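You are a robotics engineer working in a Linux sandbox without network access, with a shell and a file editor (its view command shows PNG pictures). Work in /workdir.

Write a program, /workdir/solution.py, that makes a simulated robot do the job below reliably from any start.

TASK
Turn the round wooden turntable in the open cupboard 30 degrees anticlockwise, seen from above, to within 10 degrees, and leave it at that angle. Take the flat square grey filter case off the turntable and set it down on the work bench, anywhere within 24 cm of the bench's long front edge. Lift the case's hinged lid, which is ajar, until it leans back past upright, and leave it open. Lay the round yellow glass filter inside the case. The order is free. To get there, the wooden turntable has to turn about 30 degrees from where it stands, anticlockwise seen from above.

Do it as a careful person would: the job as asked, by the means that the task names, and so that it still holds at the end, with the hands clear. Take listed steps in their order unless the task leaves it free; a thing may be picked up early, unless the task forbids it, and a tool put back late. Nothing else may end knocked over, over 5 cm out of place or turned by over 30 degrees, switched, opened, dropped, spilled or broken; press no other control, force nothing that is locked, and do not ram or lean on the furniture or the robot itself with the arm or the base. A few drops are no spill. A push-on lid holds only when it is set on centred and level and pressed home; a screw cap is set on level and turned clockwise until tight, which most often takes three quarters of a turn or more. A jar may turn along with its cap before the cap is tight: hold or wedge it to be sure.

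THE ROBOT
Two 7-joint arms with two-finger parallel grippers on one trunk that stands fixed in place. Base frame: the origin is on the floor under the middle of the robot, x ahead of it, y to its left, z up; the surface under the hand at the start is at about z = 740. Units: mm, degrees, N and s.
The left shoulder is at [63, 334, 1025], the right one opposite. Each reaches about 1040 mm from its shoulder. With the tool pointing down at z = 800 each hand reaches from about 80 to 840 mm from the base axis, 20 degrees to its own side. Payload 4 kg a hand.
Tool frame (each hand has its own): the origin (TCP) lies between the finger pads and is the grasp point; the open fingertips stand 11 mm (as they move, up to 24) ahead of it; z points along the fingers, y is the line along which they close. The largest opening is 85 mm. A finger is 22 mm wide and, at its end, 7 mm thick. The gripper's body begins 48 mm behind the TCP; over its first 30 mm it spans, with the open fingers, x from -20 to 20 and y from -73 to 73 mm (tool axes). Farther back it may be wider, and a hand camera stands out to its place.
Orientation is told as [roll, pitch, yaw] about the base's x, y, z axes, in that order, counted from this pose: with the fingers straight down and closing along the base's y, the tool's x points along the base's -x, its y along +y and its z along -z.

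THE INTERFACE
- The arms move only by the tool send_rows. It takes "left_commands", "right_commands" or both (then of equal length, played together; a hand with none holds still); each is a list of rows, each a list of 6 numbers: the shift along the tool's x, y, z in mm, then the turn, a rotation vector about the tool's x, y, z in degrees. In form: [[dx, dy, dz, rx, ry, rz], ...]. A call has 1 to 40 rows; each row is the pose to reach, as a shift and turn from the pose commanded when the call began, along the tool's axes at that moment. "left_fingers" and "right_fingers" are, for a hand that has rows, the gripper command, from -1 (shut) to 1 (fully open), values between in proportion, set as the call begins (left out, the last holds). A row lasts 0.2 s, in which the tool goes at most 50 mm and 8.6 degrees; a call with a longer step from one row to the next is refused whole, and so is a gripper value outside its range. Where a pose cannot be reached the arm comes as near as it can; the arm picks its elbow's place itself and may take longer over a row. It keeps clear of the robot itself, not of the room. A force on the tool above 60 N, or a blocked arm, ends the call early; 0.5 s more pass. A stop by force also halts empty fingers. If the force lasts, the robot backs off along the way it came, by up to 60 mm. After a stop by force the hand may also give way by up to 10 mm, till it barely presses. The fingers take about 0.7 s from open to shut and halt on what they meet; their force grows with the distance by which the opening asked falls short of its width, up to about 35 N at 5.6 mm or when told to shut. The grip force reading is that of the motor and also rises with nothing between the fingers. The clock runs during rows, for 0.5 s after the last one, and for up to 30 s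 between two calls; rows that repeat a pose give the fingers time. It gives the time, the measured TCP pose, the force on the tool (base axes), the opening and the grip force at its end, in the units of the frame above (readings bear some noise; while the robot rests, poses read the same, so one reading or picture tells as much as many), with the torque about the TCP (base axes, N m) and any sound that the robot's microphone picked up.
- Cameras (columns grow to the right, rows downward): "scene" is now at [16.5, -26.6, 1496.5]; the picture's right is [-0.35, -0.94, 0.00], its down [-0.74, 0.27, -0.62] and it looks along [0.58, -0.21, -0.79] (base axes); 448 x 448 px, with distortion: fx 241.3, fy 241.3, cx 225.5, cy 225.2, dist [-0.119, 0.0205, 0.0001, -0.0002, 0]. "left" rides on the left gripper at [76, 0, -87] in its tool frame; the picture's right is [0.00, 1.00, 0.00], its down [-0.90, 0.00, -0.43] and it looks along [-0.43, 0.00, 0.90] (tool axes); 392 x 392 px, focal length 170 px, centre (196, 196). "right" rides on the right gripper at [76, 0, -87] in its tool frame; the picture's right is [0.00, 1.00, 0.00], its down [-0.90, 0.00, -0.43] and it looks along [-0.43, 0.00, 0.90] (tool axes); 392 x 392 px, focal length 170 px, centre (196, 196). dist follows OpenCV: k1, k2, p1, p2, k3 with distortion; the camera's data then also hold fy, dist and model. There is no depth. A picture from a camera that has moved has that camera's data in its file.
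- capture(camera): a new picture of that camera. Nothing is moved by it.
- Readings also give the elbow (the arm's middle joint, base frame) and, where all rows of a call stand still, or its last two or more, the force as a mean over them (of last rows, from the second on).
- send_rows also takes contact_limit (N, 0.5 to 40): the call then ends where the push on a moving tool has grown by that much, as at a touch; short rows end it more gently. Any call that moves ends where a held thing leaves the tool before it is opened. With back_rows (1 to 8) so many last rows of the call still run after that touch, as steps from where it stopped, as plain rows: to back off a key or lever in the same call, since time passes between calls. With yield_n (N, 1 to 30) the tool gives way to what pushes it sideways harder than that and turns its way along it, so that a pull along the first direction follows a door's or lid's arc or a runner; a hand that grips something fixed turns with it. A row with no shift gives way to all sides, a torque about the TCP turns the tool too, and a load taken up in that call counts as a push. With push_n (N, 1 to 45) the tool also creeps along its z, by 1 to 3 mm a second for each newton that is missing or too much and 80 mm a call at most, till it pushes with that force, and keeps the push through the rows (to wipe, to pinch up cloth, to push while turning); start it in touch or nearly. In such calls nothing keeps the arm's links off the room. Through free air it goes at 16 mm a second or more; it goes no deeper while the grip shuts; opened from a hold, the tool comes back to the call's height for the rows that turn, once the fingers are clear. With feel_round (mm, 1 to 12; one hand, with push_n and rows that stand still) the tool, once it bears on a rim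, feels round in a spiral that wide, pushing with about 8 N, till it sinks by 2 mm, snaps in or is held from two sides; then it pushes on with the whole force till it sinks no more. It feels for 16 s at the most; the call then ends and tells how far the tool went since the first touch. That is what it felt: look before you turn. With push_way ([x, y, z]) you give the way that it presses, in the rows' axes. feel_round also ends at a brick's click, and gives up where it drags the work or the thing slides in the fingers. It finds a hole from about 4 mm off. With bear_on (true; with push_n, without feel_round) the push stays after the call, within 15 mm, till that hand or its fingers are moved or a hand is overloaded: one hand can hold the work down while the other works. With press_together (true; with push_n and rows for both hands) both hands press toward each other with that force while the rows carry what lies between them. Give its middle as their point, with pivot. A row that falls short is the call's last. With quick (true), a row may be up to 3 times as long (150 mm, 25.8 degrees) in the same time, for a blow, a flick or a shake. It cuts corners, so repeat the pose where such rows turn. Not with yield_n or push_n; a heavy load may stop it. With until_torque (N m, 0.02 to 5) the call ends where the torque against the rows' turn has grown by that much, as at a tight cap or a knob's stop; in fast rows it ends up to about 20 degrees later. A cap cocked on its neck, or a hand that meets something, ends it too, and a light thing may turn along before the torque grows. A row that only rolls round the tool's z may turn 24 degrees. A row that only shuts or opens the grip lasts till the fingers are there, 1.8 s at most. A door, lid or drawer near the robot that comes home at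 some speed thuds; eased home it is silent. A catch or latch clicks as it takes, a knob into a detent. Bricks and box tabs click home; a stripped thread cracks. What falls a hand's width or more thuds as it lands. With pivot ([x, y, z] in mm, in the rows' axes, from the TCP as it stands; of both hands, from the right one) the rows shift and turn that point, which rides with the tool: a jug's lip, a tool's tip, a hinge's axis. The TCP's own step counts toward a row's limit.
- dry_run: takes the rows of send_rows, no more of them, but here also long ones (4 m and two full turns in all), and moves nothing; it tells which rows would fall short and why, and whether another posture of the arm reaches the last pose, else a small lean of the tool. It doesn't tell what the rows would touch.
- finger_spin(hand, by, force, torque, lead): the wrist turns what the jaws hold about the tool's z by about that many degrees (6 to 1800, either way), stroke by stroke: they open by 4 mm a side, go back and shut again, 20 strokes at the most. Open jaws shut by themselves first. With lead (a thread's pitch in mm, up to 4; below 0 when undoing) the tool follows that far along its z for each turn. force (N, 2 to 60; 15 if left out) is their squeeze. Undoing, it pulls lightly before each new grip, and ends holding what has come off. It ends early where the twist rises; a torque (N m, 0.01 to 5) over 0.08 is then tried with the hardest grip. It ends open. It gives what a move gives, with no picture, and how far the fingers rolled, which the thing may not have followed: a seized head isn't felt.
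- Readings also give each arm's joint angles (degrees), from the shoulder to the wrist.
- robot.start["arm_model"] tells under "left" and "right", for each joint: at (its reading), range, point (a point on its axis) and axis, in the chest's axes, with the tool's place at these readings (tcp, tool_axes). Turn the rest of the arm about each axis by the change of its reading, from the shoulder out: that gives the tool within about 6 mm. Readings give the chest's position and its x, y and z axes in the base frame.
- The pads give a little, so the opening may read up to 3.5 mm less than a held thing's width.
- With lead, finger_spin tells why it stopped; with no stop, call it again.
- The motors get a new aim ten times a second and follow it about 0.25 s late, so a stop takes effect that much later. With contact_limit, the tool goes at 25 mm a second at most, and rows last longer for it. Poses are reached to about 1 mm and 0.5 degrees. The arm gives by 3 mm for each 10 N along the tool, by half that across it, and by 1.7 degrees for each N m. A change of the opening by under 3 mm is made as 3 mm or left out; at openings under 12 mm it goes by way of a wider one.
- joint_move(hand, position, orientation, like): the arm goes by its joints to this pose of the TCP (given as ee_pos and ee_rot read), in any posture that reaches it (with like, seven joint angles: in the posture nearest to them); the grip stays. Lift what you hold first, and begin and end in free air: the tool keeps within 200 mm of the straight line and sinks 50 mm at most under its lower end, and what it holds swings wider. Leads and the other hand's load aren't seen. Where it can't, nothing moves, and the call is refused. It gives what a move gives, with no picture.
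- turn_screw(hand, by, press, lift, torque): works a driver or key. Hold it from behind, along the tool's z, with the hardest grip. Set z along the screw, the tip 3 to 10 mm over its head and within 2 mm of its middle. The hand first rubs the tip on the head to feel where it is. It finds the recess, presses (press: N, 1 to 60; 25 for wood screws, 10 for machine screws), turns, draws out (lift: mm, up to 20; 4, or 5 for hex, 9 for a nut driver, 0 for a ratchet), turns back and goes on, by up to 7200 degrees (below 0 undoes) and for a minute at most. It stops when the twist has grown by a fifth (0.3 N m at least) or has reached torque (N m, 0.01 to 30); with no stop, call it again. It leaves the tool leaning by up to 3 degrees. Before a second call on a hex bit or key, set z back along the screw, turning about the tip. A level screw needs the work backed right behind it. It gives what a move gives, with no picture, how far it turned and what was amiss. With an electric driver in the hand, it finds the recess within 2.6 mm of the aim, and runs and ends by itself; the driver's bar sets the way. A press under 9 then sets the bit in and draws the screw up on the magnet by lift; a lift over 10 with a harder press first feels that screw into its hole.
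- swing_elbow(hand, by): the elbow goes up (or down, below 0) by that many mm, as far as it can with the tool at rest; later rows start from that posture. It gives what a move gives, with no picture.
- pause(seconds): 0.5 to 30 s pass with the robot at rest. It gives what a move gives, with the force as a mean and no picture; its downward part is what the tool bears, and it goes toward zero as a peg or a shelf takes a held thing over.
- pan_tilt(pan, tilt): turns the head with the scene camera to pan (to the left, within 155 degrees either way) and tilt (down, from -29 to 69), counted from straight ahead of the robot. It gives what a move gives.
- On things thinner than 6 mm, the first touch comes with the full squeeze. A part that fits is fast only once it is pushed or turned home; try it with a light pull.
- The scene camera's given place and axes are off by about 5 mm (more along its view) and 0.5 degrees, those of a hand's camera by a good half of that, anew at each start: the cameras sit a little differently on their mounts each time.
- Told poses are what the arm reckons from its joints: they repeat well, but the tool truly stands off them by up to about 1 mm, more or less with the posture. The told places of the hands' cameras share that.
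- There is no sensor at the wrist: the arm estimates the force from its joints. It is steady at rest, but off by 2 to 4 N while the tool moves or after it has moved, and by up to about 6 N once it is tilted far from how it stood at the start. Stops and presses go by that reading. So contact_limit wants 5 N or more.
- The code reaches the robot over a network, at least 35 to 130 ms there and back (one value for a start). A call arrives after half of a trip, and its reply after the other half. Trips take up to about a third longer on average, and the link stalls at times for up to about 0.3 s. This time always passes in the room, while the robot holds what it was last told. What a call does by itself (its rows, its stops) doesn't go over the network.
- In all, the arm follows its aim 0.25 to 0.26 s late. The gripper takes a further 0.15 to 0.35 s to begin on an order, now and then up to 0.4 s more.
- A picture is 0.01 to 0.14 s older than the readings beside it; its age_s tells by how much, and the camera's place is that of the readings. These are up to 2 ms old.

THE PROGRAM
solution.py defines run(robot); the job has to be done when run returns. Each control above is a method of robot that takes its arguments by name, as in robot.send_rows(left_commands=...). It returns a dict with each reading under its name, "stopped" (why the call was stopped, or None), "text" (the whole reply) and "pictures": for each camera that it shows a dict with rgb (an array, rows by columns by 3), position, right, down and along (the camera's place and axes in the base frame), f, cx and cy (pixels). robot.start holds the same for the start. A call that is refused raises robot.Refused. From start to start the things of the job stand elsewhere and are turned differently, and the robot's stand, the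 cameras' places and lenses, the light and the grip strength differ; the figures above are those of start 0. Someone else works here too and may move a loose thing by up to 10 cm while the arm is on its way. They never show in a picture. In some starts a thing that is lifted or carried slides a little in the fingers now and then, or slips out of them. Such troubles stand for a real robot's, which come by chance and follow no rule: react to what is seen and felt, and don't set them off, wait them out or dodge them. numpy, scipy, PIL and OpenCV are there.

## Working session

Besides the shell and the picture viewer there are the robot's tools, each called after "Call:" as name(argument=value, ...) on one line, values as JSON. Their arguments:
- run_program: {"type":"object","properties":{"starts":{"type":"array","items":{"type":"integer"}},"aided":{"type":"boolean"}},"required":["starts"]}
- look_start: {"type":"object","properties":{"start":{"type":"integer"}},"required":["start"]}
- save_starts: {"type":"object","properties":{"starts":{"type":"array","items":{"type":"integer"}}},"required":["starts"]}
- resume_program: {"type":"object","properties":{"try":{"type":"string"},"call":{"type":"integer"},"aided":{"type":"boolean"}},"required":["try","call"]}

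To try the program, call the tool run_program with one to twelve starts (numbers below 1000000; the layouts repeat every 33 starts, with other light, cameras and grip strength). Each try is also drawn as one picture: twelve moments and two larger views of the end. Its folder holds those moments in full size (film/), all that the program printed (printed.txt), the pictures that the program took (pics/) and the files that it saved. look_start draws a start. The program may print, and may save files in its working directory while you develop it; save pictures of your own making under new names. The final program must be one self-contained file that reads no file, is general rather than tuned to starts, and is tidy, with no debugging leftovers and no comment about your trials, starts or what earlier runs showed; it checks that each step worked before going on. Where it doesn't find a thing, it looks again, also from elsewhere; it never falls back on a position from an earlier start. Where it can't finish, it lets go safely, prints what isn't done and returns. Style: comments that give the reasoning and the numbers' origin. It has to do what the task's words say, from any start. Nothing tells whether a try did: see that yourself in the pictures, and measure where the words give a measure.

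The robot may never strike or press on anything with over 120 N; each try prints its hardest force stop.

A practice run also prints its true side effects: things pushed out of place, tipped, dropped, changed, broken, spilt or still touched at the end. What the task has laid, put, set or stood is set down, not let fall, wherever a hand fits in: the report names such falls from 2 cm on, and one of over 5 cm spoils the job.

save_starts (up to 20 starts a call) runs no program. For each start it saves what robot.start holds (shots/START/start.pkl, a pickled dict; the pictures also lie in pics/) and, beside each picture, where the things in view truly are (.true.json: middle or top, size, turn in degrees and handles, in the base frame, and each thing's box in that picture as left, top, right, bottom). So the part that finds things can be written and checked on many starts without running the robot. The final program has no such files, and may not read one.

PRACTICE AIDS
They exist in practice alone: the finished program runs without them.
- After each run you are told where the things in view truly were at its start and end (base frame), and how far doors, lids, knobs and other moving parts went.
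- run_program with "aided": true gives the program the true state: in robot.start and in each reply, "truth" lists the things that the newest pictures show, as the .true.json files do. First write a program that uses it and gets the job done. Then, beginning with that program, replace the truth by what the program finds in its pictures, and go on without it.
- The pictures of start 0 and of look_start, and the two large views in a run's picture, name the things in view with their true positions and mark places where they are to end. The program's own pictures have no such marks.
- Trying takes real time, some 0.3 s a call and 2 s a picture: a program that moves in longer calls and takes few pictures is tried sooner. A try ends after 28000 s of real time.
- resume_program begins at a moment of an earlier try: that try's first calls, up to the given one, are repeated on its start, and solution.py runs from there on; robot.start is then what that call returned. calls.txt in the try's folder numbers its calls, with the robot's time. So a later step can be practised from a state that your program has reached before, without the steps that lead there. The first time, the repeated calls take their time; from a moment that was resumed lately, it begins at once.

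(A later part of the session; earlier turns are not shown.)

View /workdir/runs/080_start357/film.png

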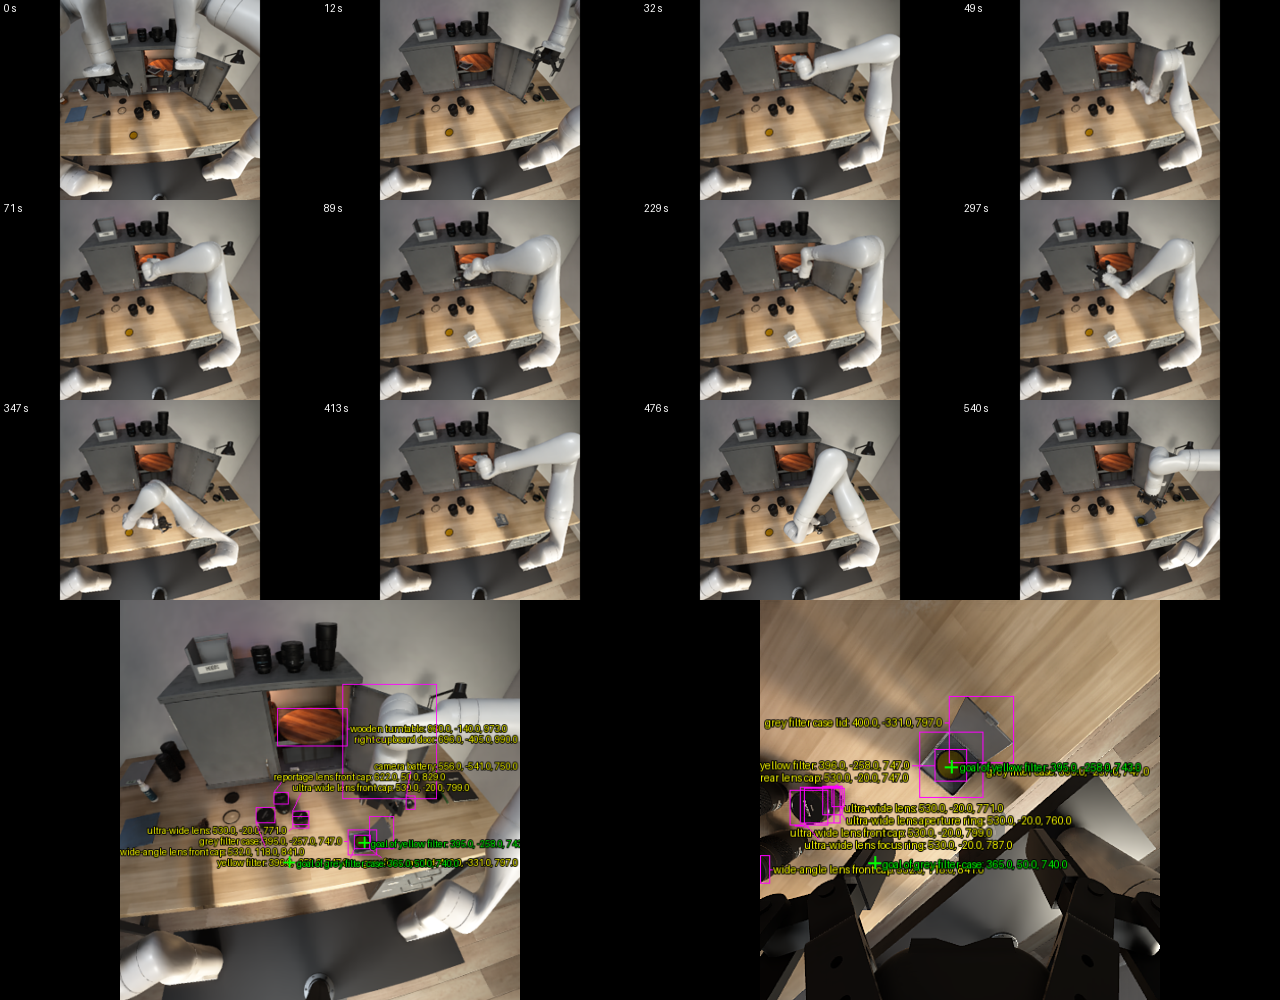

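```bash
cd /workdir; cat dev/src/50_arm.py dev/src/60_ways.py
```

```text
# ---------------------------------------------------------------------------------------
# The arm
# ---------------------------------------------------------------------------------------

class Kinematics:
    """An arm's joints from robot.start["arm_model"]; works on many postures at once."""

    def __init__(self, start, side):
        model = start["arm_model"][side]
        chest = Pose(np.array(start["chest position"]), np.array(start["chest axes"]).T)
        self.zero = np.array(model["at"])
        self.low, self.high = np.array(model["range"]).T
        self.points = chest.place(model["point"])
        self.axes = unit(model["axis"]) @ chest.R.T
        self.tool = chest @ Pose(np.array(model["tcp"]), np.array(model["tool_axes"]).T)

    def forward(self, q):
        """TCP places, tool axes, joint places and joint axes for postures q."""
        R, shift = np.tile(np.eye(3), (len(q), 1, 1)), np.zeros((len(q), 3))
        joints, axes = [], []
        for point, axis, angle in zip(self.points, self.axes, (q - self.zero).T):
            joints.append(R @ point + shift)
            axes.append(R @ axis)
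            R = R @ spin(angle[:, None] * axis)
            shift = joints[-1] - R @ point
        return R @ self.tool.p + shift, R @ self.tool.R, np.stack(joints, 1), np.stack(axes, 1)

    def toward(self, q, pose, rounds):
        """Move postures to a pose with the least joint motion, as the arm does in rows.

        Also gives what is left of the miss (mm; 1 mrad counts as 1 mm) and the Jacobian's
        least singular value, which is small where the joints would have to whip round.
        """
        for _ in range(rounds):
            p, R, joints, axes = self.forward(q)
            miss = np.c_[(pose.p - p) / 1000, np.radians(spin_vector(pose.R @ R.transpose(0, 2, 1)))]
            Jt = np.concatenate([np.cross(axes, (p[:, None] - joints) / 1000), axes], axis=2)
            JJt = Jt.transpose(0, 2, 1) @ Jt
            step = np.degrees(Jt @ np.linalg.solve(JJt + 1e-5 * np.eye(6), miss[..., None]))[..., 0]
            step /= np.maximum(1, np.abs(step).max(axis=1, keepdims=True) / 25)
            q = np.clip(q + step, self.low, self.high)
        return q, 1000 * norm(miss), np.sqrt(np.abs(np.linalg.eigvalsh(JJt)[:, 0]))


def finger_balls(gap):
    """Balls (x, y, z, radius in the tool's frame) that cover the two fingers."""
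    return np.array([[0, side * (gap / 2 + out), tip_lead(gap) - back, radius]
                     for side in (-1, 1) for out, back, radius in ((3, 11, 13), (10, 42, 17))])


# The rest of the hand: knuckles, palm, motor box, camera, the wrist's sensor bar, its joint, its tube.
HAND_BALLS = np.array([[0, 46, -62, 25], [0, -46, -62, 25], [0, 0, -85, 38], [-38, 0, -101, 24],
                       [79, 0, -100, 24], [55, 22, -152, 27], [55, -22, -152, 27], [0, 0, -310, 62]]
                      + [[0, 0, z, 47] for z in (-140, -185, -230, -275)], float)
# Balls along upper arm and forearm; the large one takes in the corners of the elbow's housing.
LINK_RADII = np.array([52, 52, 72, 52, 52, 52, 52], float)
NO_LOAD = np.zeros((0, 4))
# A posture high over the bench with the wrist nearly straight, so that the forearm twists freely.
RAISED = np.array([0, 8, 0, 130, 0, 15, 0], float)


@dataclass
class Plan:
    """A way for the tool, the posture and opening to begin it with, and the room to spare."""
    way: list
    posture: np.ndarray
    gap: float
    spare: float


class Arm:
    """One arm: readings, plans that keep clear of the room, and moves."""

    def __init__(self, robot, side, room):
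        self.robot, self.side, self.room = robot, side, room
        self.kinematics = Kinematics(robot.start, side)
        self.reading = robot.start
        self.random = np.random.default_rng(0)

    @property
    def pose(self):
        turn = Rotation.from_euler("xyz", self.reading[self.side + "_ee_rot"], degrees=True)
        return Pose(np.array(self.reading[self.side + "_ee_pos"], float), turn.as_matrix() @ TOOL_DOWN)

    @property
    def posture(self):
        return np.array(self.reading[self.side + "_joint angles"], float)

    @property
    def gap(self):
        return self.reading[self.side + "_finger_gap"]

    def solids(self):
        """This arm as an obstacle for the other one."""
        p, _, joints, _ = self.kinematics.forward(self.posture[None])
        chain = [*joints[0, [0, 1, 3, 5]], p[0]]
        return [rod(a, b, 90) for a, b in zip(chain, chain[1:])]

    # ----- planning

    def hand_clearance(self, p, R, gap, touching, load):
        """Least distance of hand and load from the room; fingers and load may be at `touching`."""
        def distance(balls, names):
            centres = balls[:, :3] @ R.transpose(0, 2, 1) + p[:, None]
            return (self.room.distance(centres, names) - balls[:, 3]).min(axis=1)

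        return np.minimum(distance(HAND_BALLS, self.room),
                          distance(np.r_[finger_balls(gap), load], set(self.room) - set(touching)))

    def clearance(self, q, gap, touching=(), load=NO_LOAD):
        """The same for the whole arm in some postures."""
        p, R, joints, _ = self.kinematics.forward(q)
        shoulder, elbow, wrist = joints[:, 1], joints[:, 3], joints[:, 5]
        links = np.stack([shoulder + s * (elbow - shoulder) for s in (0.6, 0.8, 1.0)]
                         + [elbow + s * (wrist - elbow) for s in (0.2, 0.4, 0.6, 0.8)], axis=1)
        return np.minimum((self.room.distance(links) - LINK_RADII).min(axis=1),
                          self.hand_clearance(p, R, gap, touching, load))

    def forecast(self, q, way, gap, touching, load, taken_at=0):
        """Those of some postures from which rows can follow a way, with their room and comfort."""
        kin, first = self.kinematics, q
        spare, comfort = np.full(len(q), 1e3), np.zeros(len(q))
        poses = [way[0]] + subdivided(way, 25, 8)
        loads = itertools.chain((NO_LOAD for _ in subdivided(way[:taken_at + 1], 25, 8)), itertools.repeat(load))
        for pose, held in zip(poses, loads):
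            if not len(q):
                break
            q, miss, agility = kin.toward(q, pose, 3)
            # The real joints stray a few degrees from this forecast, hence the 6 degrees.
            to_stop = np.minimum(q - kin.low, kin.high - q).min(axis=1) - 6
            freedom = np.minimum(2 * to_stop, 600 * (agility - 0.04))
            spare = np.min([spare, self.clearance(q, gap, touching, held), freedom], axis=0)
            # With the wrist straight, small turns of the tool swing the whole arm.
            comfort += np.minimum(np.minimum(freedom, 1.5 * np.abs(q[:, 5])), 60) / len(poses)
            keep = (miss < 3) & (spare > 0)
            q, first, spare, comfort = q[keep], first[keep], spare[keep], comfort[keep]
        return first, spare, comfort

    def can_follow(self, way, touching, load):
        """Whether rows can follow a way from the present posture."""
        return len(self.forecast(self.posture[None], [self.pose, *way], self.gap, touching, load)[0]) > 0

    def try_way(self, way, gap, touching, load, taken_at):
        """The plan with the best posture for a way; None if there is none."""
        kin, places, axes = self.kinematics, np.array([pose.p for pose in way]), np.array([pose.R for pose in way])
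        if self.hand_clearance(places, axes, gap, touching, load)[taken_at:].min() <= 0:
            return None
        q = np.r_[self.posture + self.random.normal(0, 25, (60, 7)) * np.linspace(0, 1, 60)[:, None],
                  self.random.uniform(0.8 * kin.low, 0.8 * kin.high, (180, 7))]
        q = kin.toward(q, way[0], 25)[0]
        # The shoulder bent the other way gives the same shapes of the arm, after a long swing.
        q, spare, comfort = self.forecast(q[q[:, 1] > 0], way, gap, touching, load, taken_at)
        if not len(q):
            return None
        # Room counts most; then a high elbow and a short trip from the present posture.
        elbow = kin.forward(q)[2][:, 3, 2]
        best = np.argmax(np.minimum(spare, 30) + 0.3 * comfort + 0.03 * elbow - 0.06 * norm(q - self.posture))
        return Plan(way, q[best], gap, float(spare[best]))

    def plan(self, ways, gap, touching=(), load=NO_LOAD, enough=15.0, taken_at=0):
        """The first of some ways that has enough room, else the roomiest; None if none will do.

        The hand is empty up to the pose numbered `taken_at`, and bears the load from there on.
        """
        best = None
        for way in ways:
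            plan = self.try_way(way, gap, touching, load, taken_at)
            if plan and (best is None or plan.spare > best.spare):
                best = plan
                if best.spare >= enough:
                    break
        return best

    def route(self, here, goal, straight):
        """Postures that lead from one posture to another through free air, by a detour if need be."""
        kin, ends = self.kinematics, np.array([here, goal])
        (end_places, end_axes, _, _), end_room = kin.forward(ends), self.clearance(ends, self.gap)
        share = np.linspace(0, 1, 16)[:, None]
        for spread in straight * [0, 6] + [12, 20, 20, 30, 30, 30, 45, 45, 45, 45, 70, 70]:
            count = 120 if spread else 1
            vias = here + np.sort(self.random.random((count, 2, 1)), axis=1) * (goal - here)
            vias += self.random.normal(0, spread, (count, 1, 7)) + self.random.normal(0, spread / 2, vias.shape)
            stops = np.concatenate([np.tile(here, (count, 1, 1)), np.clip(vias, kin.low + 6, kin.high - 6),
                                    np.tile(goal, (count, 1, 1))], axis=1)
            q = (stops[:, :-1, None] + share * np.diff(stops, axis=1)[:, :, None]).reshape(-1, 7)
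            p, R, _, _ = kin.forward(q)
            # 30 mm of room is wanted, less only near an end that has less itself.
            wanted = np.minimum((end_room - 4 + 0.15 * norm(p[:, None] - end_places)).min(axis=1), 30)
            # joint_move may refuse a leg that tips the fingers upward.
            downward = R[:, 2, 2] < max(end_axes[0, 2, 2], 0) + 0.08
            free = (downward & (self.clearance(q, self.gap) >= wanted)).reshape(count, -1).all(axis=1)
            if free.any():
                # The shortest for the tool, which also should tip as little as it can.
                track = np.c_[p, 300 * R[:, 2]].reshape(count, -1, 6)
                length = np.where(free, norm(np.diff(track, axis=1)).sum(axis=1), np.inf)
                return list(stops[length.argmin(), 1:]) if spread else [goal]
        if here is RAISED or goal is RAISED:
            raise NoRoom
        return self.route(here, RAISED, straight) + self.route(RAISED, goal, straight)

    # ----- moving

    def travel(self, plan):
        """Go through free air to the beginning of a plan, with the plan's opening."""
        if plan is None:
            raise NoRoom
        if abs(self.gap - plan.gap) > 1.5:
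            self.grip(plan.gap)
        for straight in (True, False, False, False):    # after a leg that failed, go another way
            stops, postures = self.route(self.posture, plan.posture, straight), []
            for a, b in zip([self.posture] + stops, stops):
                # Legs of 50 degrees keep the real way close to the one that was checked.
                postures += list(np.linspace(a, b, int(np.abs(b - a).max() / 50) + 2)[1:])
            places, axes, _, _ = self.kinematics.forward(np.array(postures))
            if all(map(self.joint_move, [*map(Pose, places[:-1], axes), plan.way[0]], postures)):
                return
        raise NoRoom

    def joint_move(self, pose, like):
        """One leg by the joints; False if it is refused or ends in quite another posture."""
        turn = pose.R @ TOOL_DOWN
        yaw = azimuth_of(turn[:, 0])
        rest = spin(-yaw * UP) @ turn   # taken apart by hand, so that a level tool is no special case
        angles = [*np.degrees([np.arctan2(-rest[1, 2], rest[1, 1]), np.arctan2(-rest[2, 0], rest[0, 0])]), yaw]
        try:
            self.reading = self.robot.joint_move(hand=self.side, position=pose.p.tolist(),
                                                 orientation=[float(a) for a in angles], like=like.tolist())
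        except self.robot.Refused:
            return False
        if self.reading["stopped"]:
            raise Trouble(self.reading["stopped"])
        return np.abs(self.posture - like).max() < 25

    def feel(self, way, step=25.0, turn_step=6.0, gap=None, **options):
        """Follow a way in rows; gives the reason if the arm stopped on it, else None."""
        poses = subdivided([self.pose, *way], step, turn_step)
        if gap is not None:
            options[self.side + "_fingers"] = float(min(2 * gap / FULL_GAP - 1, 1))
        for first in range(0, len(poses), 40):
            steps = [self.pose.inverse() @ pose for pose in poses[first:first + 40]]
            options[self.side + "_commands"] = [np.r_[s.p, spin_vector(s.R)].tolist() for s in steps]
            self.reading = self.robot.send_rows(**options)
            if self.reading["stopped"]:
                return self.reading["stopped"]
        return None

    def follow(self, way, **options):
        """Follow a way to its end, or raise Trouble."""
        stopped = self.feel(way, **options)
        if stopped or norm(self.pose.p - way[-1].p) > 8:
            raise Trouble(stopped or "the arm fell short of its aim")

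    def grip(self, gap):
        self.feel([self.pose], gap=gap)

    def holds(self, width):
        """Whether the shut fingers have a thing of this width between them; the pads give 3.5 mm."""
        return max(width - 4, 1) < self.gap < width + 4

    def expect_grip(self, width, what):
        if not self.holds(width):
            raise Trouble(f"the opening reads {self.gap} mm, which is not {what}")

    def lower(self, pose):
        """Let a load down to a pose by feel; gives how far above it the load came to rest."""
        for _ in range(3):      # the first touch may be that of a drooping edge
            self.feel([pose.shifted(-5 * UP)], step=4, contact_limit=5)
            if self.pose.p[2] - pose.p[2] < 3 or self.gap < 1:
                break
        return self.pose.p[2] - pose.p[2]

    def withdraw(self, gap, distance, ceiling=np.inf):
        """Let go and back out along the fingers, which is how they came in."""
        self.grip(gap)
        self.feel([self.pose.backed(distance * k / 5, ceiling) for k in range(1, 6)])


# ---------------------------------------------------------------------------------------
# Ways for the tool, the most natural first
# ---------------------------------------------------------------------------------------

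APPROACH = 75.0         # fingers come in and go out along their length from this far back
CASE_NEAR = 45.0        # from here the fingertips have 15 mm to go to the tray
RIM_GAP = 45.0          # 12 mm of play above and below the turntable
WALL_GAP = 14.0         # the inner finger has to pass between the tray's wall and the lid's tab
LID_GAP = 24.0          # the lower finger has to pass between the lid and the tray
TAB_GAP = 38.0          # 7 mm of play on either side of the tab
FORK_PLAY = 15.0        # on either side of a standing case, whose place is seen to about 8 mm
ROLL_OVER = TRAY_HALF + HINGE[2] - HINGE[0]     # how far the case gets in rolling over its hinge side
TRAY_GAP = 70.0         # frees the filter and, set corner to corner, stays off the tray's walls
FILTER_GRIP = tip_lead(2 * FILTER_RADIUS) + 2   # TCP height for fingertips 2 mm over the bench
FILTER_LOAD = np.array([[x, 0, FILTER_GRIP - 16, 20] for x in (-20, 20)])   # as in finger_balls
CARRY_HEIGHTS = (30.0, 70.0, 170.0)     # just over the tray's wall, over low things, over everything
# Shifts over the bench, by about one and two filter widths, that may bring a thing out of a corner.
SLIDES = np.concatenate([length * heading(np.arange(0, 360, 15)) for length in (60, 120)])


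def rim_ways(top, angle):
    """Pinch the rim where it overhangs the shelf, with a level hand, and go round with it.

    The stroke is centred near azimuth 180, the rim's frontmost point, and the hand points
    about straight into the cupboard half way through it.
    """
    for middle, skew, roll in itertools.product((190, 200, 180, 210, 170, 220, 160), (0, 15), (-90, 90)):
        rim = top + (TABLE_RADIUS - 2) * heading(middle - angle / 2) - TABLE_THICK / 2 * UP
        pinch = pointing(rim, skew - angle / 2, 0, roll)
        swing = arc(pinch, UP, top, angle)
        yield [pinch.backed(APPROACH), pinch, *swing, swing[-1].backed(APPROACH)]


def case_ways(case, way_out):
    """Pinch a wall of the tray under the ajar lid, since the case is wider than the hand opens.

    The fingers slope in over a corner: just steeply enough for the wrist to stay off the
    bench, 4 mm clear of the crossing wall, until their tips are 1.5 mm over the tray's floor.
    """
    dip, over = 29.0, 4.0
    depth = (TRAY_HIGH + over * np.cos(np.radians(dip)) - WALL - 1.5) / np.sin(np.radians(dip))
    for azimuth, wall in ((180, Y), (180, -Y), (90, X), (-90, X)):
        corner = wall * (TRAY_HALF - WALL / 2) - heading(azimuth) * (TRAY_HALF - WALL) + TRAY_HIGH * UP
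        pinch = case.pose @ pointing(corner, azimuth, dip)
        pinch = pinch.shifted(pinch.R @ [PAD_HALF + over, 0, depth - tip_lead(0)])
        near, lifted = pinch.backed(CASE_NEAR), pinch.shifted(15 * UP)
        before = near.backed(45, ceiling=near.p[2])     # level, or the camera meets the cupboard's top
        yield [before.shifted(way_out / 2), before, near, pinch, lifted, lifted.shifted(way_out)]


def case_load(case, tool):
    """Balls, as in finger_balls, over the corners of the held tray and of its lid."""
    corners = [frame.place([x, y, z]) for y in (-30, 30)
               for frame, x, z in ((case.pose, -30, 7), (case.pose, 30, 7), (case.lid_pose, 80, 0))]
    return np.c_[tool.local(np.array(corners)), np.full(len(corners), 25)]


def carry_ways(start, goal, grasp, heights):
    """Carry the case level, and low as early as there is room: a slip is then a short fall.

    Where the hand has to swing past straight ahead, it does so early, before the elbow folds up.
    """
    turn, down = spin_vector(goal.R @ start.R.T), goal @ grasp
    slopes = [(high, end) for high in heights for end in heights if end <= high]
    for (high, end), share, aside, early in itertools.product(slopes, (0.05, 0.35), (0, -90), (0, 0.5)):
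        place = np.r_[(start.p + share * (goal.p - start.p) + aside * Y)[:2], BENCH_Z + high]
        vias = [Pose(place, spin(part * turn) @ start.R) for part in (share, share + early)]
        track = subdivided([start, *vias, goal.shifted(end * UP), goal.shifted(25 * UP)], 75, 24)
        yield [*(pose @ grasp for pose in track), down, down.backed(APPROACH)]


def tab_ways(case, dips=(90, 65)):
    """Pinch the lid's tab by its sides from above, which can be done whichever way the case faces.

    Each way leads from a look at the whole case, with the fingers higher than a lens is tall,
    down in front of the tab and to the pinch.
    """
    lid = case.lid_pose
    # An upturned case has its tab flat on the bench, where only upright fingers get at it.
    for dip, turn in [(90, 0)] if case.upturned else itertools.product(dips, (180, 0)):
        hand = pointing(lid.place(LID_LONG * X), case.facing + turn, dip)
        # The square at the pads' end lies over the tab and just reaches the lid's edge.
        out = lid.R[:, 0] * (PAD_HALF * np.abs(lid.R[:, 0] @ hand.R).sum() - 1)
        pinch = hand.shifted(out).backed(tip_lead(TAB_WIDE) - (WALL - 1 if case.upturned else PAD_HALF))
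        front = pinch.shifted(10 * lid.R[:, 0])
        lookout = Pose(np.r_[case.pose.p[:2], pinch.p[2]], pinch.R).backed(115).shifted(-40 * pinch.R[:, 0])
        yield [lookout, front.backed(45), front, pinch]


def drag_tracks(case, goal):
    """Tracks on which the case is dragged to a goal, or to where it rolls over onto it."""
    start, end = case.pose, goal.pose
    if case.upturned:
        end = UPTURNED.put(goal.pose.place(-ROLL_OVER * X), goal.facing + 180).pose
    turn = spin_vector(end.R @ start.R.T)
    slides = sorted(SLIDES, key=lambda slide: norm(slide) + norm(start.p + slide - end.p))
    return [[start, start.turned(share * turn, start.p).shifted(slide), end]
            for slide, share in itertools.product(slides, (0.5, 0, 1))]


def drag_way(case, track, approach):
    """Drag the case by its tab, with the lid eased off its catch: pressed down by 3 mm it would latch."""
    angle = 0 if case.upturned else max(LID_EASED - case.lid, 0)
    easing = arc(approach[-1], -case.lid_pose.R[:, 1], case.lid_pose.p, angle)
    grasp = case.pose.inverse() @ easing[-1]
    drag = [pose @ grasp for pose in subdivided(track, 30, 12)]
    return approach + easing + drag + righting_way(Case(track[-1], case.lid + angle), drag[-1])


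def righting_way(case, pinch):
    """With the tab held, raise a lid that is down, or stand an upturned case on its hinge side."""
    angle = case.lid - 90 if case.upturned else max(LID_AJAR + 5 - case.lid, 0)
    swing = arc(pinch, -case.lid_pose.R[:, 1], case.lid_pose.p, angle)
    return [*swing, swing[-1].backed(APPROACH)]


def rolled(pose, case, angle):
    """Poses on the way as the case rolls about its lower back edge, forward if the angle is above 0."""
    return arc(pose, case.pose.R[:, 1], case.pose.place(-TRAY_HALF * X), angle)


def rolling_ways(case):
    """Take the case by its tab while it stands on its hinge side, and let it down to lie as given.

    Rolled quite flat, the lid could be pressed into its catch. So the roll ends with the lid
    ajar, and the tray sinks the rest of the way by its own weight.
    """
    for _, *way in tab_ways(case, (45, 65)):
        standing = [rolled(pose, case, -90)[-1] for pose in way]
        yield [*standing, *rolled(standing[-1], case, 90 - LID_AJAR), *righting_way(case, way[-1])[-2:]]


def fork_gap(case):
    """The opening that straddles a standing case: 35 mm from its hinge, or at its tab if that is on top."""
    from_hinge = LID_LONG if case.pose.R[2, 0] > 0.5 else 35
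    return min(HINGE[2] + from_hinge * np.sin(np.radians(case.lid)) + 2 * FORK_PLAY, FULL_GAP)


def leaning_ways(case, gap):
    """Straddle the top of a case that stands on edge, and lean it over onto its underside.

    A squeeze would shut the lid, so the fingers stay open: one tips the case and the other lets
    it down, to 7 mm over the bench in a swing of 70 degrees. Where the hand cannot lean so far,
    it goes the rest of the way level, which at this radius is about 1 mm for each degree.
    """
    out, foot = unit(case.pose.R[:, 2] * [1, 1, 0]), np.r_[case.pose.place(-25 * X)[:2], BENCH_Z]
    between_tips = foot + (gap / 2 - FORK_PLAY) * out + (2 * TRAY_HALF - 25) * UP
    swings = [(100, 70), (90, 45), (90, 20), *((dip, 0) for dip in (90, 100, 70, 120))]
    for (dip, angle), roll in itertools.product(swings, (90, -90)):
        fork = pointing(between_tips, azimuth_of(out), dip, roll).backed(tip_lead(gap))
        swing = arc(fork, np.cross(out, UP), foot, angle)
        end = swing[-1].shifted((angle - 70) * out)
        yield [fork.shifted(APPROACH * UP), fork, *swing, end, end.backed(APPROACH)]


def push_ways(start, end, radius, high):
    """Push a thing by its middle, with the fingertips at a height and the hand leaning where there is room.

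    The fingers come down well behind it if they can; the shortest run-up leaves them 10 mm.
    """
    along = unit((end - start) * [1, 1, 0])
    azimuths = sorted(range(-180, 180, 45), key=abs)
    for run_up, dip, azimuth, roll in itertools.product((45, 33, 21), (75, 62, 48), azimuths, (180, 0)):
        first, last = (pointing([x, y, BENCH_Z + high], azimuth, dip, roll).backed(tip_lead(0))
                       for x, y, _ in (start - (radius + run_up) * along, end - (radius + PAD_HALF) * along))
        yield [first.backed(APPROACH), first, last, last.backed(APPROACH)]


def lid_ways(case):
    """Pinch the lid's free edge beside the tab and swing it about the hinge."""
    lid = case.lid_pose
    for skew, side, roll in itertools.product((0, 25, 45), (1, -1), (-90, 90)):
        pinch = lid @ pointing([LID_LONG - 12, 31 * side, 0], 180 + skew * side, 0, roll * side).backed(12)
        swing = arc(pinch, -lid.R[:, 1], lid.p, LID_GOAL - case.lid)
        yield [pinch.backed(APPROACH), pinch, *swing[::2], swing[-1].backed(APPROACH)]


def tray_ways(case):
    """Bring the filter in low over a front corner of the tray.

    The fingers stand toward the tray's corners, where there is room to open them, and the
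    camera leads, so that it sees the whole tray past the filter before the last stretch.
    """
    for azimuth in (case.facing + 135, case.facing - 135):
        down = pointing(case.pose.p + (WALL + FILTER_GRIP) * UP, azimuth, 90)
        over = down.backed(CARRY_HEIGHTS[0] - WALL)
        yield [over.shifted(-85 * heading(azimuth)), over, down, down.backed(100)]


def filter_carries(start, case, heights):
    """Tracks that lead past the lid to the front of the tray, each with its way on from there.

    A low track may have to bow out where it passes the shoulder, or the elbow folds to its stop.
    """
    _, lid = case_solids(case)
    for high, bow, way in itertools.product(heights, (0, 70), tray_ways(case)):
        front = way[0].backed(high - CARRY_HEIGHTS[0])
        lifted = start.backed(front.p[2] - start.p[2])
        line = subdivided([lifted, front], 10, 90)
        track = [lifted, line[2 * len(line) // 3].shifted(bow * X), front]
        room = lid(np.array([pose.p for pose in subdivided(track, 10, 90)]))
        if room.min() >= min(room[0], 48):      # the fingers' backs are 39 mm from the TCP
            yield track, way


def filter_ways(place, case):
    """Take the filter from above by its rim, in a posture that also leads into the tray."""
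    fingers = finger_balls(FULL_GAP)
    for high, turn in itertools.product(CARRY_HEIGHTS, (135, -135, 180, 90, -90, 45, -45)):
        take = pointing(place + FILTER_GRIP * UP, case.facing + turn, 90)
        # A finger that came down on the tray's wall would drag it; 4 mm cover the error of two looks.
        if all((part(take.place(fingers[:, :3])) - fingers[:, 3]).min() > 4 for part in case_solids(case)):
            for track, way in filter_carries(take, case, [high]):
                yield [take.backed(100), take, *track, *way]


def look_ways(place, azimuth, close=False):
    """Look down on a place on the bench, past the fingers.

    A close look slants enough to show a lid's angle. From high up more is in view, and the hand
    stays above whatever has not been seen yet.
    """
    slants = sorted([(50, 120), (75, 200)], reverse=not close)
    for (dip, back), turn in itertools.product(slants, (35, -35, 70, -70, 0, 125, -125, 180)):
        aim = pointing(place + 20 * UP, azimuth + turn, dip)
        yield [aim.shifted(aim.R @ [-35, 0, -back])]
```

```bash
cd /workdir; cat dev/probe_head.py; cat dev/build.sh; cat dev/src/x_log.py dev/src/x_drop.py; cat dev/sub.py; sed -n 150,200p runs/080_start357/calls.txt; cat dev/mkresume.py; cat dev/sum.sh
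```

```text
Kinematics.__init__=lambda s,a,b:None
np.set_printoptions(precision=1,suppress=True,linewidth=200)
def tell(robot,arm,tag):
    K={}
    for t in arm.reading.get('truth',[]): K[t['name']+('_top' if 'top' in t else '')]=t
    g=lambda n,*k:[K[n].get(a) for a in k] if n in K else ''
    r=arm.reading
    print(tag,arm.pose.p,'gap',arm.gap,'F',r['right_wrist_force'],'T',r['right_torque'],g('grey filter case','centre'),g('grey filter case_top','top'),g('grey filter case lid','centre','now'),[l for l in r['text'].split('\n') if l.startswith(('heard','stopped'))])
#!/bin/bash
cd /workdir; cat dev/src/[0-9]*.py > solution.py; [ "$1" = dbg ] && cat dev/src/x_dbg.py >> solution.py; python dev/lint.py && wc -l solution.py

def run(robot):
    import contextlib,traceback
    with open('log.txt','w') as f, contextlib.redirect_stdout(f):
        try: _run(robot)
        except Exception: traceback.print_exc(file=f)

_run2 = run
def run(robot):
    seed=int(np.asarray(robot.start['pictures']['scene']['rgb']).sum()); k=int(np.random.default_rng(seed).integers(ROWS[0],ROWS[1])); S={}
    feel=Arm.feel
    def feel2(self,way,step=25.0,**o):
        if step==20 and self.holds(WALL) and not S:
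            S['x']=1; P=subdivided([self.pose,*way],step,6.0)
            r=feel(self,P[:k],step=21)
            if r: return r
            print('INJECT row',k,self.pose.p)
            feel(self,P[k:k+3],step=21,gap=8); feel(self,[self.pose],gap=0)
            return 'injected loss'
        return feel(self,way,step,**o)
    Arm.feel=feel2
    if QUICK:
        fc=Job.find_case
        def fc2(j):
            if S: 
                j.arm.travel(j.arm.plan([[pointing([j.edge+300,-450,1100],0,60)]],85)); next(j.head_views()); raise SystemError
            fc(j)
        Job.find_case=fc2
        import traceback; traceback.print_exc=lambda **k:None
    _run2(robot)
def sub(path,pairs):
    path='/workdir/dev/src/'+path; s=open(path).read()
    for a,b in pairs:
        if isinstance(a,tuple): a=s[s.index(a[0]):s.index(a[1],s.index(a[0]))]
        assert s.count(a)==1,(path,a)
        s=s.replace(a,b)
    open(path,'w').write(s)
150 469.9 s capture
151 475.0 s capture
152 476.1 s pan_tilt
153 476.1 s capture
154 478.5 s joint_move
155 480.5 s joint_move
156 480.5 s capture
157 481.7 s joint_move
158 481.7 s capture
159 485.1 s send_rows
160 485.1 s capture
161 485.9 s send_rows
162 487.5 s send_rows
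163 489.6 s joint_move
164 491.6 s joint_move
165 491.6 s capture
166 496.9 s capture
167 498.0 s pan_tilt
168 498.1 s capture
169 501.2 s joint_move
170 501.3 s capture
171 502.4 s joint_move
172 502.4 s capture
173 505.8 s send_rows
174 505.9 s capture
175 507.6 s send_rows
176 507.7 s capture
177 509.6 s send_rows
178 511.0 s send_rows
179 514.7 s send_rows
180 514.8 s capture
181 519.5 s send_rows
182 521.8 s send_rows
183 523.0 s send_rows
184 524.5 s send_rows
185 525.7 s send_rows
186 527.8 s joint_move
187 529.9 s joint_move
188 530.0 s capture
189 535.3 s capture
190 537.9 s joint_move
191 540.4 s joint_move
"""mkresume.py RUN LAYOUT x y [extra.py]: solution.py that goes on from the end of a QUICK injection run."""
import sys,subprocess,base64,zlib; sys.path.insert(0,'dev')
from common import *
run,n=sys.argv[1],int(sys.argv[2]); R=list(records(run)); j=offline_job(n)
st=j.robot.start; st={k:v for k,v in st.items() if k!='truth'}; st['pictures']={k:st['pictures'][k] for k in ('left','right')}
for p in st['pictures'].values(): p['rgb']=cv2.imencode('.jpg',np.asarray(p['rgb'],np.uint8),[1,92])[1].tobytes()
import re; g=float(re.search(r'grain_direction (\S+)',open(f'runs/{run}/log.txt').read())[1])
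blob=base64.b64encode(zlib.compress(pickle.dumps(dict(st=st,mount=[m.tolist() for m in R[-1]['mount']],top=j.top.tolist(),F=j.filter.tolist(),g=g,at=list(map(float,sys.argv[3:5]))))))
subprocess.run('dev/build.sh dbg',shell=True)
open('solution.py','a').write(f'''
import pickle,zlib,base64
_B=pickle.loads(zlib.decompress(base64.b64decode({blob!r})))
for _p in _B['st']['pictures'].values(): _p['rgb']=cv2.imdecode(np.frombuffer(_p['rgb'],np.uint8),1)
_K=Kinematics.__init__
Kinematics.__init__=lambda s,start,side:_K(s,start if 'arm_model' in start else _B['st'],side)
def _survey(j):
    print('arm_model' in j.robot.start)
    j.mount=Pose(*map(np.array,_B['mount'])); top=np.array(_B['top']); j.note_table(top); j.edge=top[0]-720; j.note_filter(np.array(_B['F']))
    j.room['idle arm']=j.idle_arm.solids(); j.first_grain,j.turned=_B['g'],30
    j.room['clutter']=[clutter_solid([View(p) for p in _B['st']['pictures'].values()],np.array([j.edge+15,-500,744]),np.array([top[0]-160,450,890]),j.filter)]
    j.note_case(Case(upright([*_B['at'],740],165),25)); j.fallen=True
Job.survey=_survey
'''+(open(sys.argv[5]).read() if len(sys.argv)>5 else ''))
#!/bin/bash
for r in /workdir/runs/$1_*; do echo "$(basename $r): JM $(grep -c ' JM ' $r/log.txt) refused $(grep -c REFUSED $r/log.txt) far $(grep -c FAR $r/log.txt) cpu $(grep -o '^  \[[0-9]\+\]' $r/log.txt | tail -1) maxdt $(grep -o 'dt [0-9.]*' $r/log.txt | cut -c4- | sort -n | tail -1)"; done
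```

```bash
cd /workdir; cat > solution.py <<'E'
def run(robot):
    r = robot.start
    print(r['text'][:600])
    for t in r.get('truth', []):
        if 'filter' in t['name']: print(t)
E
```

```text
(no output)
```

Call:
resume_program(try="080_start357", call=122, aided=true)

```text
start 357: the program ran to its end; ended at 402 s after 0 calls; force stops 0; side effects: filter case was dropped, not set down; picture: runs/081_start357/film.png
truly, at the start (base frame, mm): wooden turntable middle [960.0, -140.0, 973.0], turned to -0.0 degrees (shut 0.0, open 360.0); grey filter case middle [884.0, -35.0, 990.0], turned -135.0 degrees; bench front strip top [365.0, 50.0, 740.0], turned -90.0 degrees; grey filter case lid middle [888.0, -38.0, 1020.0], turned to 24.6 degrees (shut 0.0, open 125.0); yellow filter middle [369.0, 167.0, 743.0], turned 83.0 degrees; grey filter case top [885.0, -35.0, 986.0], turned -135.0 degrees; wide-angle lens front cap middle [532.0, 118.0, 841.0], turned -70.0 degrees; cupboard wing latch middle [590.0, -495.0, 1172.0], turned to 90.0 degrees (shut 0.0, open 90.0); wide-angle lens focus ring middle [532.0, 118.0, 804.0], turned to 0.0 degrees (shut 0.0, open 120.0)
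truly, at the end (base frame, mm): wooden turntable middle [960.0, -140.0, 973.0], turned to 30.3 degrees (shut 0.0, open 360.0); grey filter case middle [395.0, -259.0, 747.0], turned -176.0 degrees; bench front strip top [365.0, 50.0, 740.0], turned -90.0 degrees; grey filter case lid middle [395.0, -268.0, 784.0], turned to 34.3 degrees (shut 0.0, open 125.0); yellow filter middle [369.0, 167.0, 743.0], turned 83.0 degrees; grey filter case top [395.0, -259.0, 743.0], turned -176.0 degrees; ultra-wide lens front cap middle [530.0, -20.0, 799.0], turned -115.0 degrees; ultra-wide lens focus ring middle [530.0, -20.0, 787.0], turned to 0.0 degrees (shut 0.0, open 120.0); ultra-wide lens middle [530.0, -20.0, 771.0], turned -115.0 degrees; wide-angle lens front cap middle [532.0, 118.0, 841.0], turned -70.0 degrees; wide-angle lens focus ring middle [532.0, 118.0, 804.0], turned to 0.0 degrees (shut 0.0, open 120.0); wide-angle lens middle [532.0, 118.0, 792.0], turned -70.0 degrees; reportage lens front cap middle [622.0, 50.0, 829.0], turned -82.0 degrees; reportage lens focus ring middle [622.0, 50.0, 799.0], turned to 0.0 degrees (shut 0.0, open 120.0); reportage lens middle [622.0, 50.0, 786.0], turned -82.0 degrees; camera battery middle [556.0, -541.0, 750.0], turned -70.0 degrees
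truly, parts that move: wooden turntable turns from 0 (shut) to 360 (open) degrees: -0 at the start, -0 to 30.3 on the way, 30.3 at the end; grey filter case lid turns from 0 (shut) to 125 (open) degrees: 24.6 at the start, 15.1 to 34.7 on the way, 34.3 at the end; cupboard wing latch turns from 0 (shut) to 90 (open) degrees: 90 at the start, 90 to 90 on the way, 90 at the end; wide-angle lens focus ring turns from 0 (shut) to 120 (open) degrees: 0 at the start, 0 to 0 on the way, 0 at the end; right cupboard door turns from 0 (shut) to 128 (open) degrees: 128 at the start, 128 to 128 on the way, 128 at the end; telephoto lens aperture ring turns from 0 (shut) to 51 (open) degrees: 0 at the start, 0 to 0 on the way, 0 at the end; telephoto lens focus ring turns from 0 (shut) to 120 (open) degrees: 0 at the start, 0 to 0 on the way, 0 at the end; ultra-wide lens focus ring turns from 0 (shut) to 120 (open) degrees: 0 at the start, 0 to 0 on the way, 0 at the end
taken
{'name': 'grey filter case', 'centre': [395.0, -259.0, 747.0], 'size': [94.0, 96.0, 14.0], 'yaw': -176.0, 'tilt': 0, 'foot_top_z': [740.0, 754.0]}
{'name': 'grey filter case lid', 'centre': [395.0, -268.0, 784.0], 'handles': [[392.0, -227.0, 812.0]], 'moves': 'turns', 'axis': [1.0, 0.07, 0.0], 'pivot': [398.0, -307.0, 755.0], 'now': 34.3, 'shut_open': [0.0, 125.0]}
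{'name': 'yellow filter', 'centre': [369.0, 167.0, 743.0], 'size': [64.0, 62.0, 7.0], 'yaw': 83.0, 'tilt': 0, 'foot_top_z': [740.0, 747.0]}
{'name': 'grey filter case', 'top': [395.0, -259.0, 743.0], 'size': [88.0, 88.0], 'yaw': -176.0}
```

Call:
resume_program(try="080_start357", call=113, aided=true)

```text
start 357: the program ran to its end; ended at 389 s after 0 calls; force stops 0; side effects: filter case was dropped, not set down; picture: runs/082_start357/film.png
truly, at the start (base frame, mm): wooden turntable middle [960.0, -140.0, 973.0], turned to -0.0 degrees (shut 0.0, open 360.0); grey filter case middle [884.0, -35.0, 990.0], turned -135.0 degrees; bench front strip top [365.0, 50.0, 740.0], turned -90.0 degrees; grey filter case lid middle [888.0, -38.0, 1020.0], turned to 24.6 degrees (shut 0.0, open 125.0); yellow filter middle [369.0, 167.0, 743.0], turned 83.0 degrees; grey filter case top [885.0, -35.0, 986.0], turned -135.0 degrees; wide-angle lens front cap middle [532.0, 118.0, 841.0], turned -70.0 degrees; cupboard wing latch middle [590.0, -495.0, 1172.0], turned to 90.0 degrees (shut 0.0, open 90.0); wide-angle lens focus ring middle [532.0, 118.0, 804.0], turned to 0.0 degrees (shut 0.0, open 120.0)
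truly, at the end (base frame, mm): wooden turntable middle [960.0, -140.0, 973.0], turned to 30.3 degrees (shut 0.0, open 360.0); grey filter case middle [393.0, -258.0, 747.0], turned -176.0 degrees; bench front strip top [365.0, 50.0, 740.0], turned -90.0 degrees; grey filter case lid middle [394.0, -267.0, 784.0], turned to 34.3 degrees (shut 0.0, open 125.0); yellow filter middle [369.0, 167.0, 743.0], turned 83.0 degrees; grey filter case top [393.0, -258.0, 743.0], turned -176.0 degrees; ultra-wide lens middle [530.0, -20.0, 771.0], turned -115.0 degrees; ultra-wide lens focus ring middle [530.0, -20.0, 787.0], turned to 0.0 degrees (shut 0.0, open 120.0); ultra-wide lens front cap middle [530.0, -20.0, 799.0], turned -115.0 degrees; camera battery middle [556.0, -541.0, 750.0], turned -70.0 degrees; reportage lens middle [622.0, 50.0, 786.0], turned -82.0 degrees; reportage lens focus ring middle [622.0, 50.0, 799.0], turned to 0.0 degrees (shut 0.0, open 120.0); wide-angle lens middle [532.0, 118.0, 792.0], turned -70.0 degrees; wide-angle lens focus ring middle [532.0, 118.0, 804.0], turned to 0.0 degrees (shut 0.0, open 120.0); reportage lens front cap middle [622.0, 50.0, 829.0], turned -82.0 degrees; wide-angle lens front cap middle [532.0, 118.0, 841.0], turned -70.0 degrees
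truly, parts that move: wooden turntable turns from 0 (shut) to 360 (open) degrees: -0 at the start, -0 to 30.3 on the way, 30.3 at the end; grey filter case lid turns from 0 (shut) to 125 (open) degrees: 24.6 at the start, 15.1 to 34.7 on the way, 34.3 at the end; cupboard wing latch turns from 0 (shut) to 90 (open) degrees: 90 at the start, 90 to 90 on the way, 90 at the end; wide-angle lens focus ring turns from 0 (shut) to 120 (open) degrees: 0 at the start, 0 to 0 on the way, 0 at the end; right cupboard door turns from 0 (shut) to 128 (open) degrees: 128 at the start, 128 to 128 on the way, 128 at the end; telephoto lens aperture ring turns from 0 (shut) to 51 (open) degrees: 0 at the start, 0 to 0 on the way, 0 at the end; telephoto lens focus ring turns from 0 (shut) to 120 (open) degrees: 0 at the start, 0 to 0 on the way, 0 at the end; ultra-wide lens focus ring turns from 0 (shut) to 120 (open) degrees: 0 at the start, 0 to 0 on the way, 0 at the end
taken
{'name': 'grey filter case', 'centre': [393.0, -258.0, 747.0], 'size': [94.0, 96.0, 14.0], 'yaw': -176.0, 'tilt': 0, 'foot_top_z': [740.0, 754.0]}
{'name': 'grey filter case lid', 'centre': [394.0, -267.0, 784.0], 'handles': [[391.0, -226.0, 812.0]], 'moves': 'turns', 'axis': [1.0, 0.06, 0.0], 'pivot': [396.0, -306.0, 755.0], 'now': 34.3, 'shut_open': [0.0, 125.0]}
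{'name': 'yellow filter', 'centre': [369.0, 167.0, 743.0], 'size': [64.0, 62.0, 7.0], 'yaw': 83.0, 'tilt': 0, 'foot_top_z': [740.0, 747.0]}
{'name': 'grey filter case', 'top': [393.0, -258.0, 743.0], 'size': [88.0, 88.0], 'yaw': -176.0}
```

Call:
resume_program(try="080_start357", call=118, aided=true)

```text
start 357: the program ran to its end; ended at 397 s after 0 calls; force stops 0; side effects: filter case was dropped, not set down; picture: runs/083_start357/film.png
truly, at the start (base frame, mm): wooden turntable middle [960.0, -140.0, 973.0], turned to -0.0 degrees (shut 0.0, open 360.0); grey filter case middle [884.0, -35.0, 990.0], turned -135.0 degrees; bench front strip top [365.0, 50.0, 740.0], turned -90.0 degrees; grey filter case lid middle [888.0, -38.0, 1020.0], turned to 24.6 degrees (shut 0.0, open 125.0); yellow filter middle [369.0, 167.0, 743.0], turned 83.0 degrees; grey filter case top [885.0, -35.0, 986.0], turned -135.0 degrees; wide-angle lens front cap middle [532.0, 118.0, 841.0], turned -70.0 degrees; cupboard wing latch middle [590.0, -495.0, 1172.0], turned to 90.0 degrees (shut 0.0, open 90.0); wide-angle lens focus ring middle [532.0, 118.0, 804.0], turned to 0.0 degrees (shut 0.0, open 120.0)
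truly, at the end (base frame, mm): wooden turntable middle [960.0, -140.0, 973.0], turned to 30.3 degrees (shut 0.0, open 360.0); grey filter case middle [395.0, -259.0, 747.0], turned -176.0 degrees; grey filter case lid middle [395.0, -268.0, 784.0], turned to 34.3 degrees (shut 0.0, open 125.0); yellow filter middle [369.0, 167.0, 743.0], turned 83.0 degrees; grey filter case top [395.0, -259.0, 743.0], turned -176.0 degrees; camera battery middle [556.0, -541.0, 750.0], turned -70.0 degrees; reportage lens middle [622.0, 50.0, 786.0], turned -82.0 degrees; reportage lens focus ring middle [622.0, 50.0, 799.0], turned to 0.0 degrees (shut 0.0, open 120.0); wide-angle lens middle [532.0, 118.0, 792.0], turned -70.0 degrees; wide-angle lens focus ring middle [532.0, 118.0, 804.0], turned to 0.0 degrees (shut 0.0, open 120.0); reportage lens front cap middle [622.0, 50.0, 829.0], turned -82.0 degrees; wide-angle lens front cap middle [532.0, 118.0, 841.0], turned -70.0 degrees; red card case lid middle [644.0, -545.0, 754.0], turned to -0.0 degrees (shut 0.0, open 125.0); red card case middle [644.0, -545.0, 746.0], turned -80.0 degrees
truly, parts that move: wooden turntable turns from 0 (shut) to 360 (open) degrees: -0 at the start, -0 to 30.3 on the way, 30.3 at the end; grey filter case lid turns from 0 (shut) to 125 (open) degrees: 24.6 at the start, 24.6 to 34.3 on the way, 34.3 at the end; cupboard wing latch turns from 0 (shut) to 90 (open) degrees: 90 at the start, 90 to 90 on the way, 90 at the end; wide-angle lens focus ring turns from 0 (shut) to 120 (open) degrees: 0 at the start, 0 to 0 on the way, 0 at the end; reportage lens focus ring turns from 0 (shut) to 120 (open) degrees: 0 at the start, 0 to 0 on the way, 0 at the end; red card case lid turns from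 0 (shut) to 125 (open) degrees: -0 at the start, -0 to -0 on the way, -0 at the end; right cupboard door turns from 0 (shut) to 128 (open) degrees: 128 at the start, 128 to 128 on the way, 128 at the end
clock: 396.7
left_ee_pos: [281.0, 593.0, 1207.5]
left_ee_rot: [0.2, 0.3, 82.8]
left_wrist_force: [-0.9, 1.4, 0.1]
left_mean force: [-0.92, 1.3, 0.02]
left_torque: [-0.23, -0.07, 0.03]
left_finger_gap: 85.3
left_grasp_force: 0.0
left_joint angles: [-23.1, 5.2, 31.3, 71.9, -2.8, 103.9, 150.9]
left_elbow: [96.0, 351.8, 1444.0]
right_ee_pos: [346.3, -227.4, 765.8]
right_ee_rot: [0.0, 61.1, 93.9]
right_wrist_force: [0.4, 3.0, -0.5]
right_mean force: [0.77, 3.39, -0.59]
right_torque: [-0.29, 0.19, -0.03]
right_finger_gap: 14.0
right_grasp_force: 0.0
right_joint angles: [46.9, 63.6, -10.9, 101.3, -13
{'name': 'grey filter case', 'centre': [395.0, -259.0, 747.0], 'size': [94.0, 96.0, 14.0], 'yaw': -176.0, 'tilt': 0, 'foot_top_z': [740.0, 754.0]}
{'name': 'grey filter case lid', 'centre': [395.0, -268.0, 784.0], 'handles': [[392.0, -227.0, 812.0]], 'moves': 'turns', 'axis': [1.0, 0.07, 0.0], 'pivot': [398.0, -307.0, 755.0], 'now': 34.3, 'shut_open': [0.0, 125.0]}
{'name': 'yellow filter', 'centre': [369.0, 167.0, 743.0], 'size': [64.0, 62.0, 7.0], 'yaw': 83.0, 'tilt': 0, 'foot_top_z': [740.0, 747.0]}
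{'name': 'grey filter case', 'top': [395.0, -259.0, 743.0], 'size': [88.0, 88.0], 'yaw': -176.0}
```

```bash
cd /workdir; cat > solution.py <<'E'
def run(robot):
    r = robot.start
    print({k: v for k, v in r.items() if k.startswith('right') and 'joint' not in k}, r['stopped'])
    for t in r.get('truth', []):
        if 'case' in t['name']: print(t)
E
```

```text
(no output)
```

Call:
resume_program(try="080_start357", call=116, aided=true)

```text
start 357: the program ran to its end; ended at 393 s after 0 calls; force stops 0; side effects: filter case is still touched; filter case was dropped, not set down; picture: runs/084_start357/film.png
truly, at the start (base frame, mm): wooden turntable middle [960.0, -140.0, 973.0], turned to -0.0 degrees (shut 0.0, open 360.0); grey filter case middle [884.0, -35.0, 990.0], turned -135.0 degrees; bench front strip top [365.0, 50.0, 740.0], turned -90.0 degrees; grey filter case lid middle [888.0, -38.0, 1020.0], turned to 24.6 degrees (shut 0.0, open 125.0); yellow filter middle [369.0, 167.0, 743.0], turned 83.0 degrees; grey filter case top [885.0, -35.0, 986.0], turned -135.0 degrees; wide-angle lens front cap middle [532.0, 118.0, 841.0], turned -70.0 degrees; cupboard wing latch middle [590.0, -495.0, 1172.0], turned to 90.0 degrees (shut 0.0, open 90.0); wide-angle lens focus ring middle [532.0, 118.0, 804.0], turned to 0.0 degrees (shut 0.0, open 120.0)
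truly, at the end (base frame, mm): wooden turntable middle [960.0, -140.0, 973.0], turned to 30.3 degrees (shut 0.0, open 360.0); grey filter case middle [394.0, -259.0, 772.0], turned -176.0 degrees; grey filter case lid middle [394.0, -268.0, 809.0], turned to 34.3 degrees (shut 0.0, open 125.0); yellow filter middle [369.0, 167.0, 743.0], turned 83.0 degrees; grey filter case top [394.0, -260.0, 768.0], turned -176.0 degrees; camera battery middle [556.0, -541.0, 750.0], turned -70.0 degrees; reportage lens middle [622.0, 50.0, 786.0], turned -82.0 degrees; reportage lens focus ring middle [622.0, 50.0, 799.0], turned to 0.0 degrees (shut 0.0, open 120.0); wide-angle lens middle [532.0, 118.0, 792.0], turned -70.0 degrees; wide-angle lens focus ring middle [532.0, 118.0, 804.0], turned to 0.0 degrees (shut 0.0, open 120.0); reportage lens front cap middle [622.0, 50.0, 829.0], turned -82.0 degrees; wide-angle lens front cap middle [532.0, 118.0, 841.0], turned -70.0 degrees; red card case lid middle [644.0, -545.0, 754.0], turned to -0.0 degrees (shut 0.0, open 125.0); red card case middle [644.0, -545.0, 746.0], turned -80.0 degrees; right cupboard door middle [696.0, -405.0, 990.0], turned to 128.0 degrees (shut 0.0, open 128.0)
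truly, parts that move: wooden turntable turns from 0 (shut) to 360 (open) degrees: -0 at the start, -0 to 30.3 on the way, 30.3 at the end; grey filter case lid turns from 0 (shut) to 125 (open) degrees: 24.6 at the start, 24.6 to 34.3 on the way, 34.3 at the end; cupboard wing latch turns from 0 (shut) to 90 (open) degrees: 90 at the start, 90 to 90 on the way, 90 at the end; wide-angle lens focus ring turns from 0 (shut) to 120 (open) degrees: 0 at the start, 0 to 0 on the way, 0 at the end; reportage lens focus ring turns from 0 (shut) to 120 (open) degrees: 0 at the start, 0 to 0 on the way, 0 at the end; red card case lid turns from 0 (shut) to 125 (open) degrees: -0 at the start, -0 to -0 on the way, -0 at the end; right cupboard door turns from 0 (shut) to 128 (open) degrees: 128 at the start, 128 to 128 on the way, 128 at the end
{'right_ee_pos': [346.3, -227.8, 791.0], 'right_ee_rot': [0.1, 60.9, 93.7], 'right_wrist_force': [1.3, 3.0, -1.1], 'right_torque': [-0.18, 0.15, -0.05], 'right_finger_gap': 2.7, 'right_grasp_force': 29.6, 'right_elbow': [315.1, -69.0, 1234.9]} None
{'name': 'grey filter case', 'centre': [394.0, -259.0, 772.0], 'size': [94.0, 96.0, 14.0], 'yaw': -176.0, 'tilt': 0, 'foot_top_z': [765.0, 779.0]}
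{'name': 'grey filter case lid', 'centre': [394.0, -268.0, 809.0], 'handles': [[392.0, -227.0, 837.0]], 'moves': 'turns', 'axis': [1.0, 0.06, 0.0], 'pivot': [397.0, -308.0, 780.0], 'now': 34.3, 'shut_open': [0.0, 125.0]}
{'name': 'red card case lid', 'centre': [644.0, -545.0, 754.0], 'handles': [[611.0, -551.0, 754.0]], 'moves': 'turns', 'axis': [-0.17, 0.98, 0.0], 'pivot': [675.0, -540.0, 753.0], 'now': -0.0, 'shut_open': [0.0, 125.0]}
{'name': 'red card case', 'centre': [644.0, -545.0, 746.0], 'size': [85.0, 62.0, 12.0], 'yaw': -80.0, 'tilt': 0, 'foot_top_z': [740.0, 752.0]}
```

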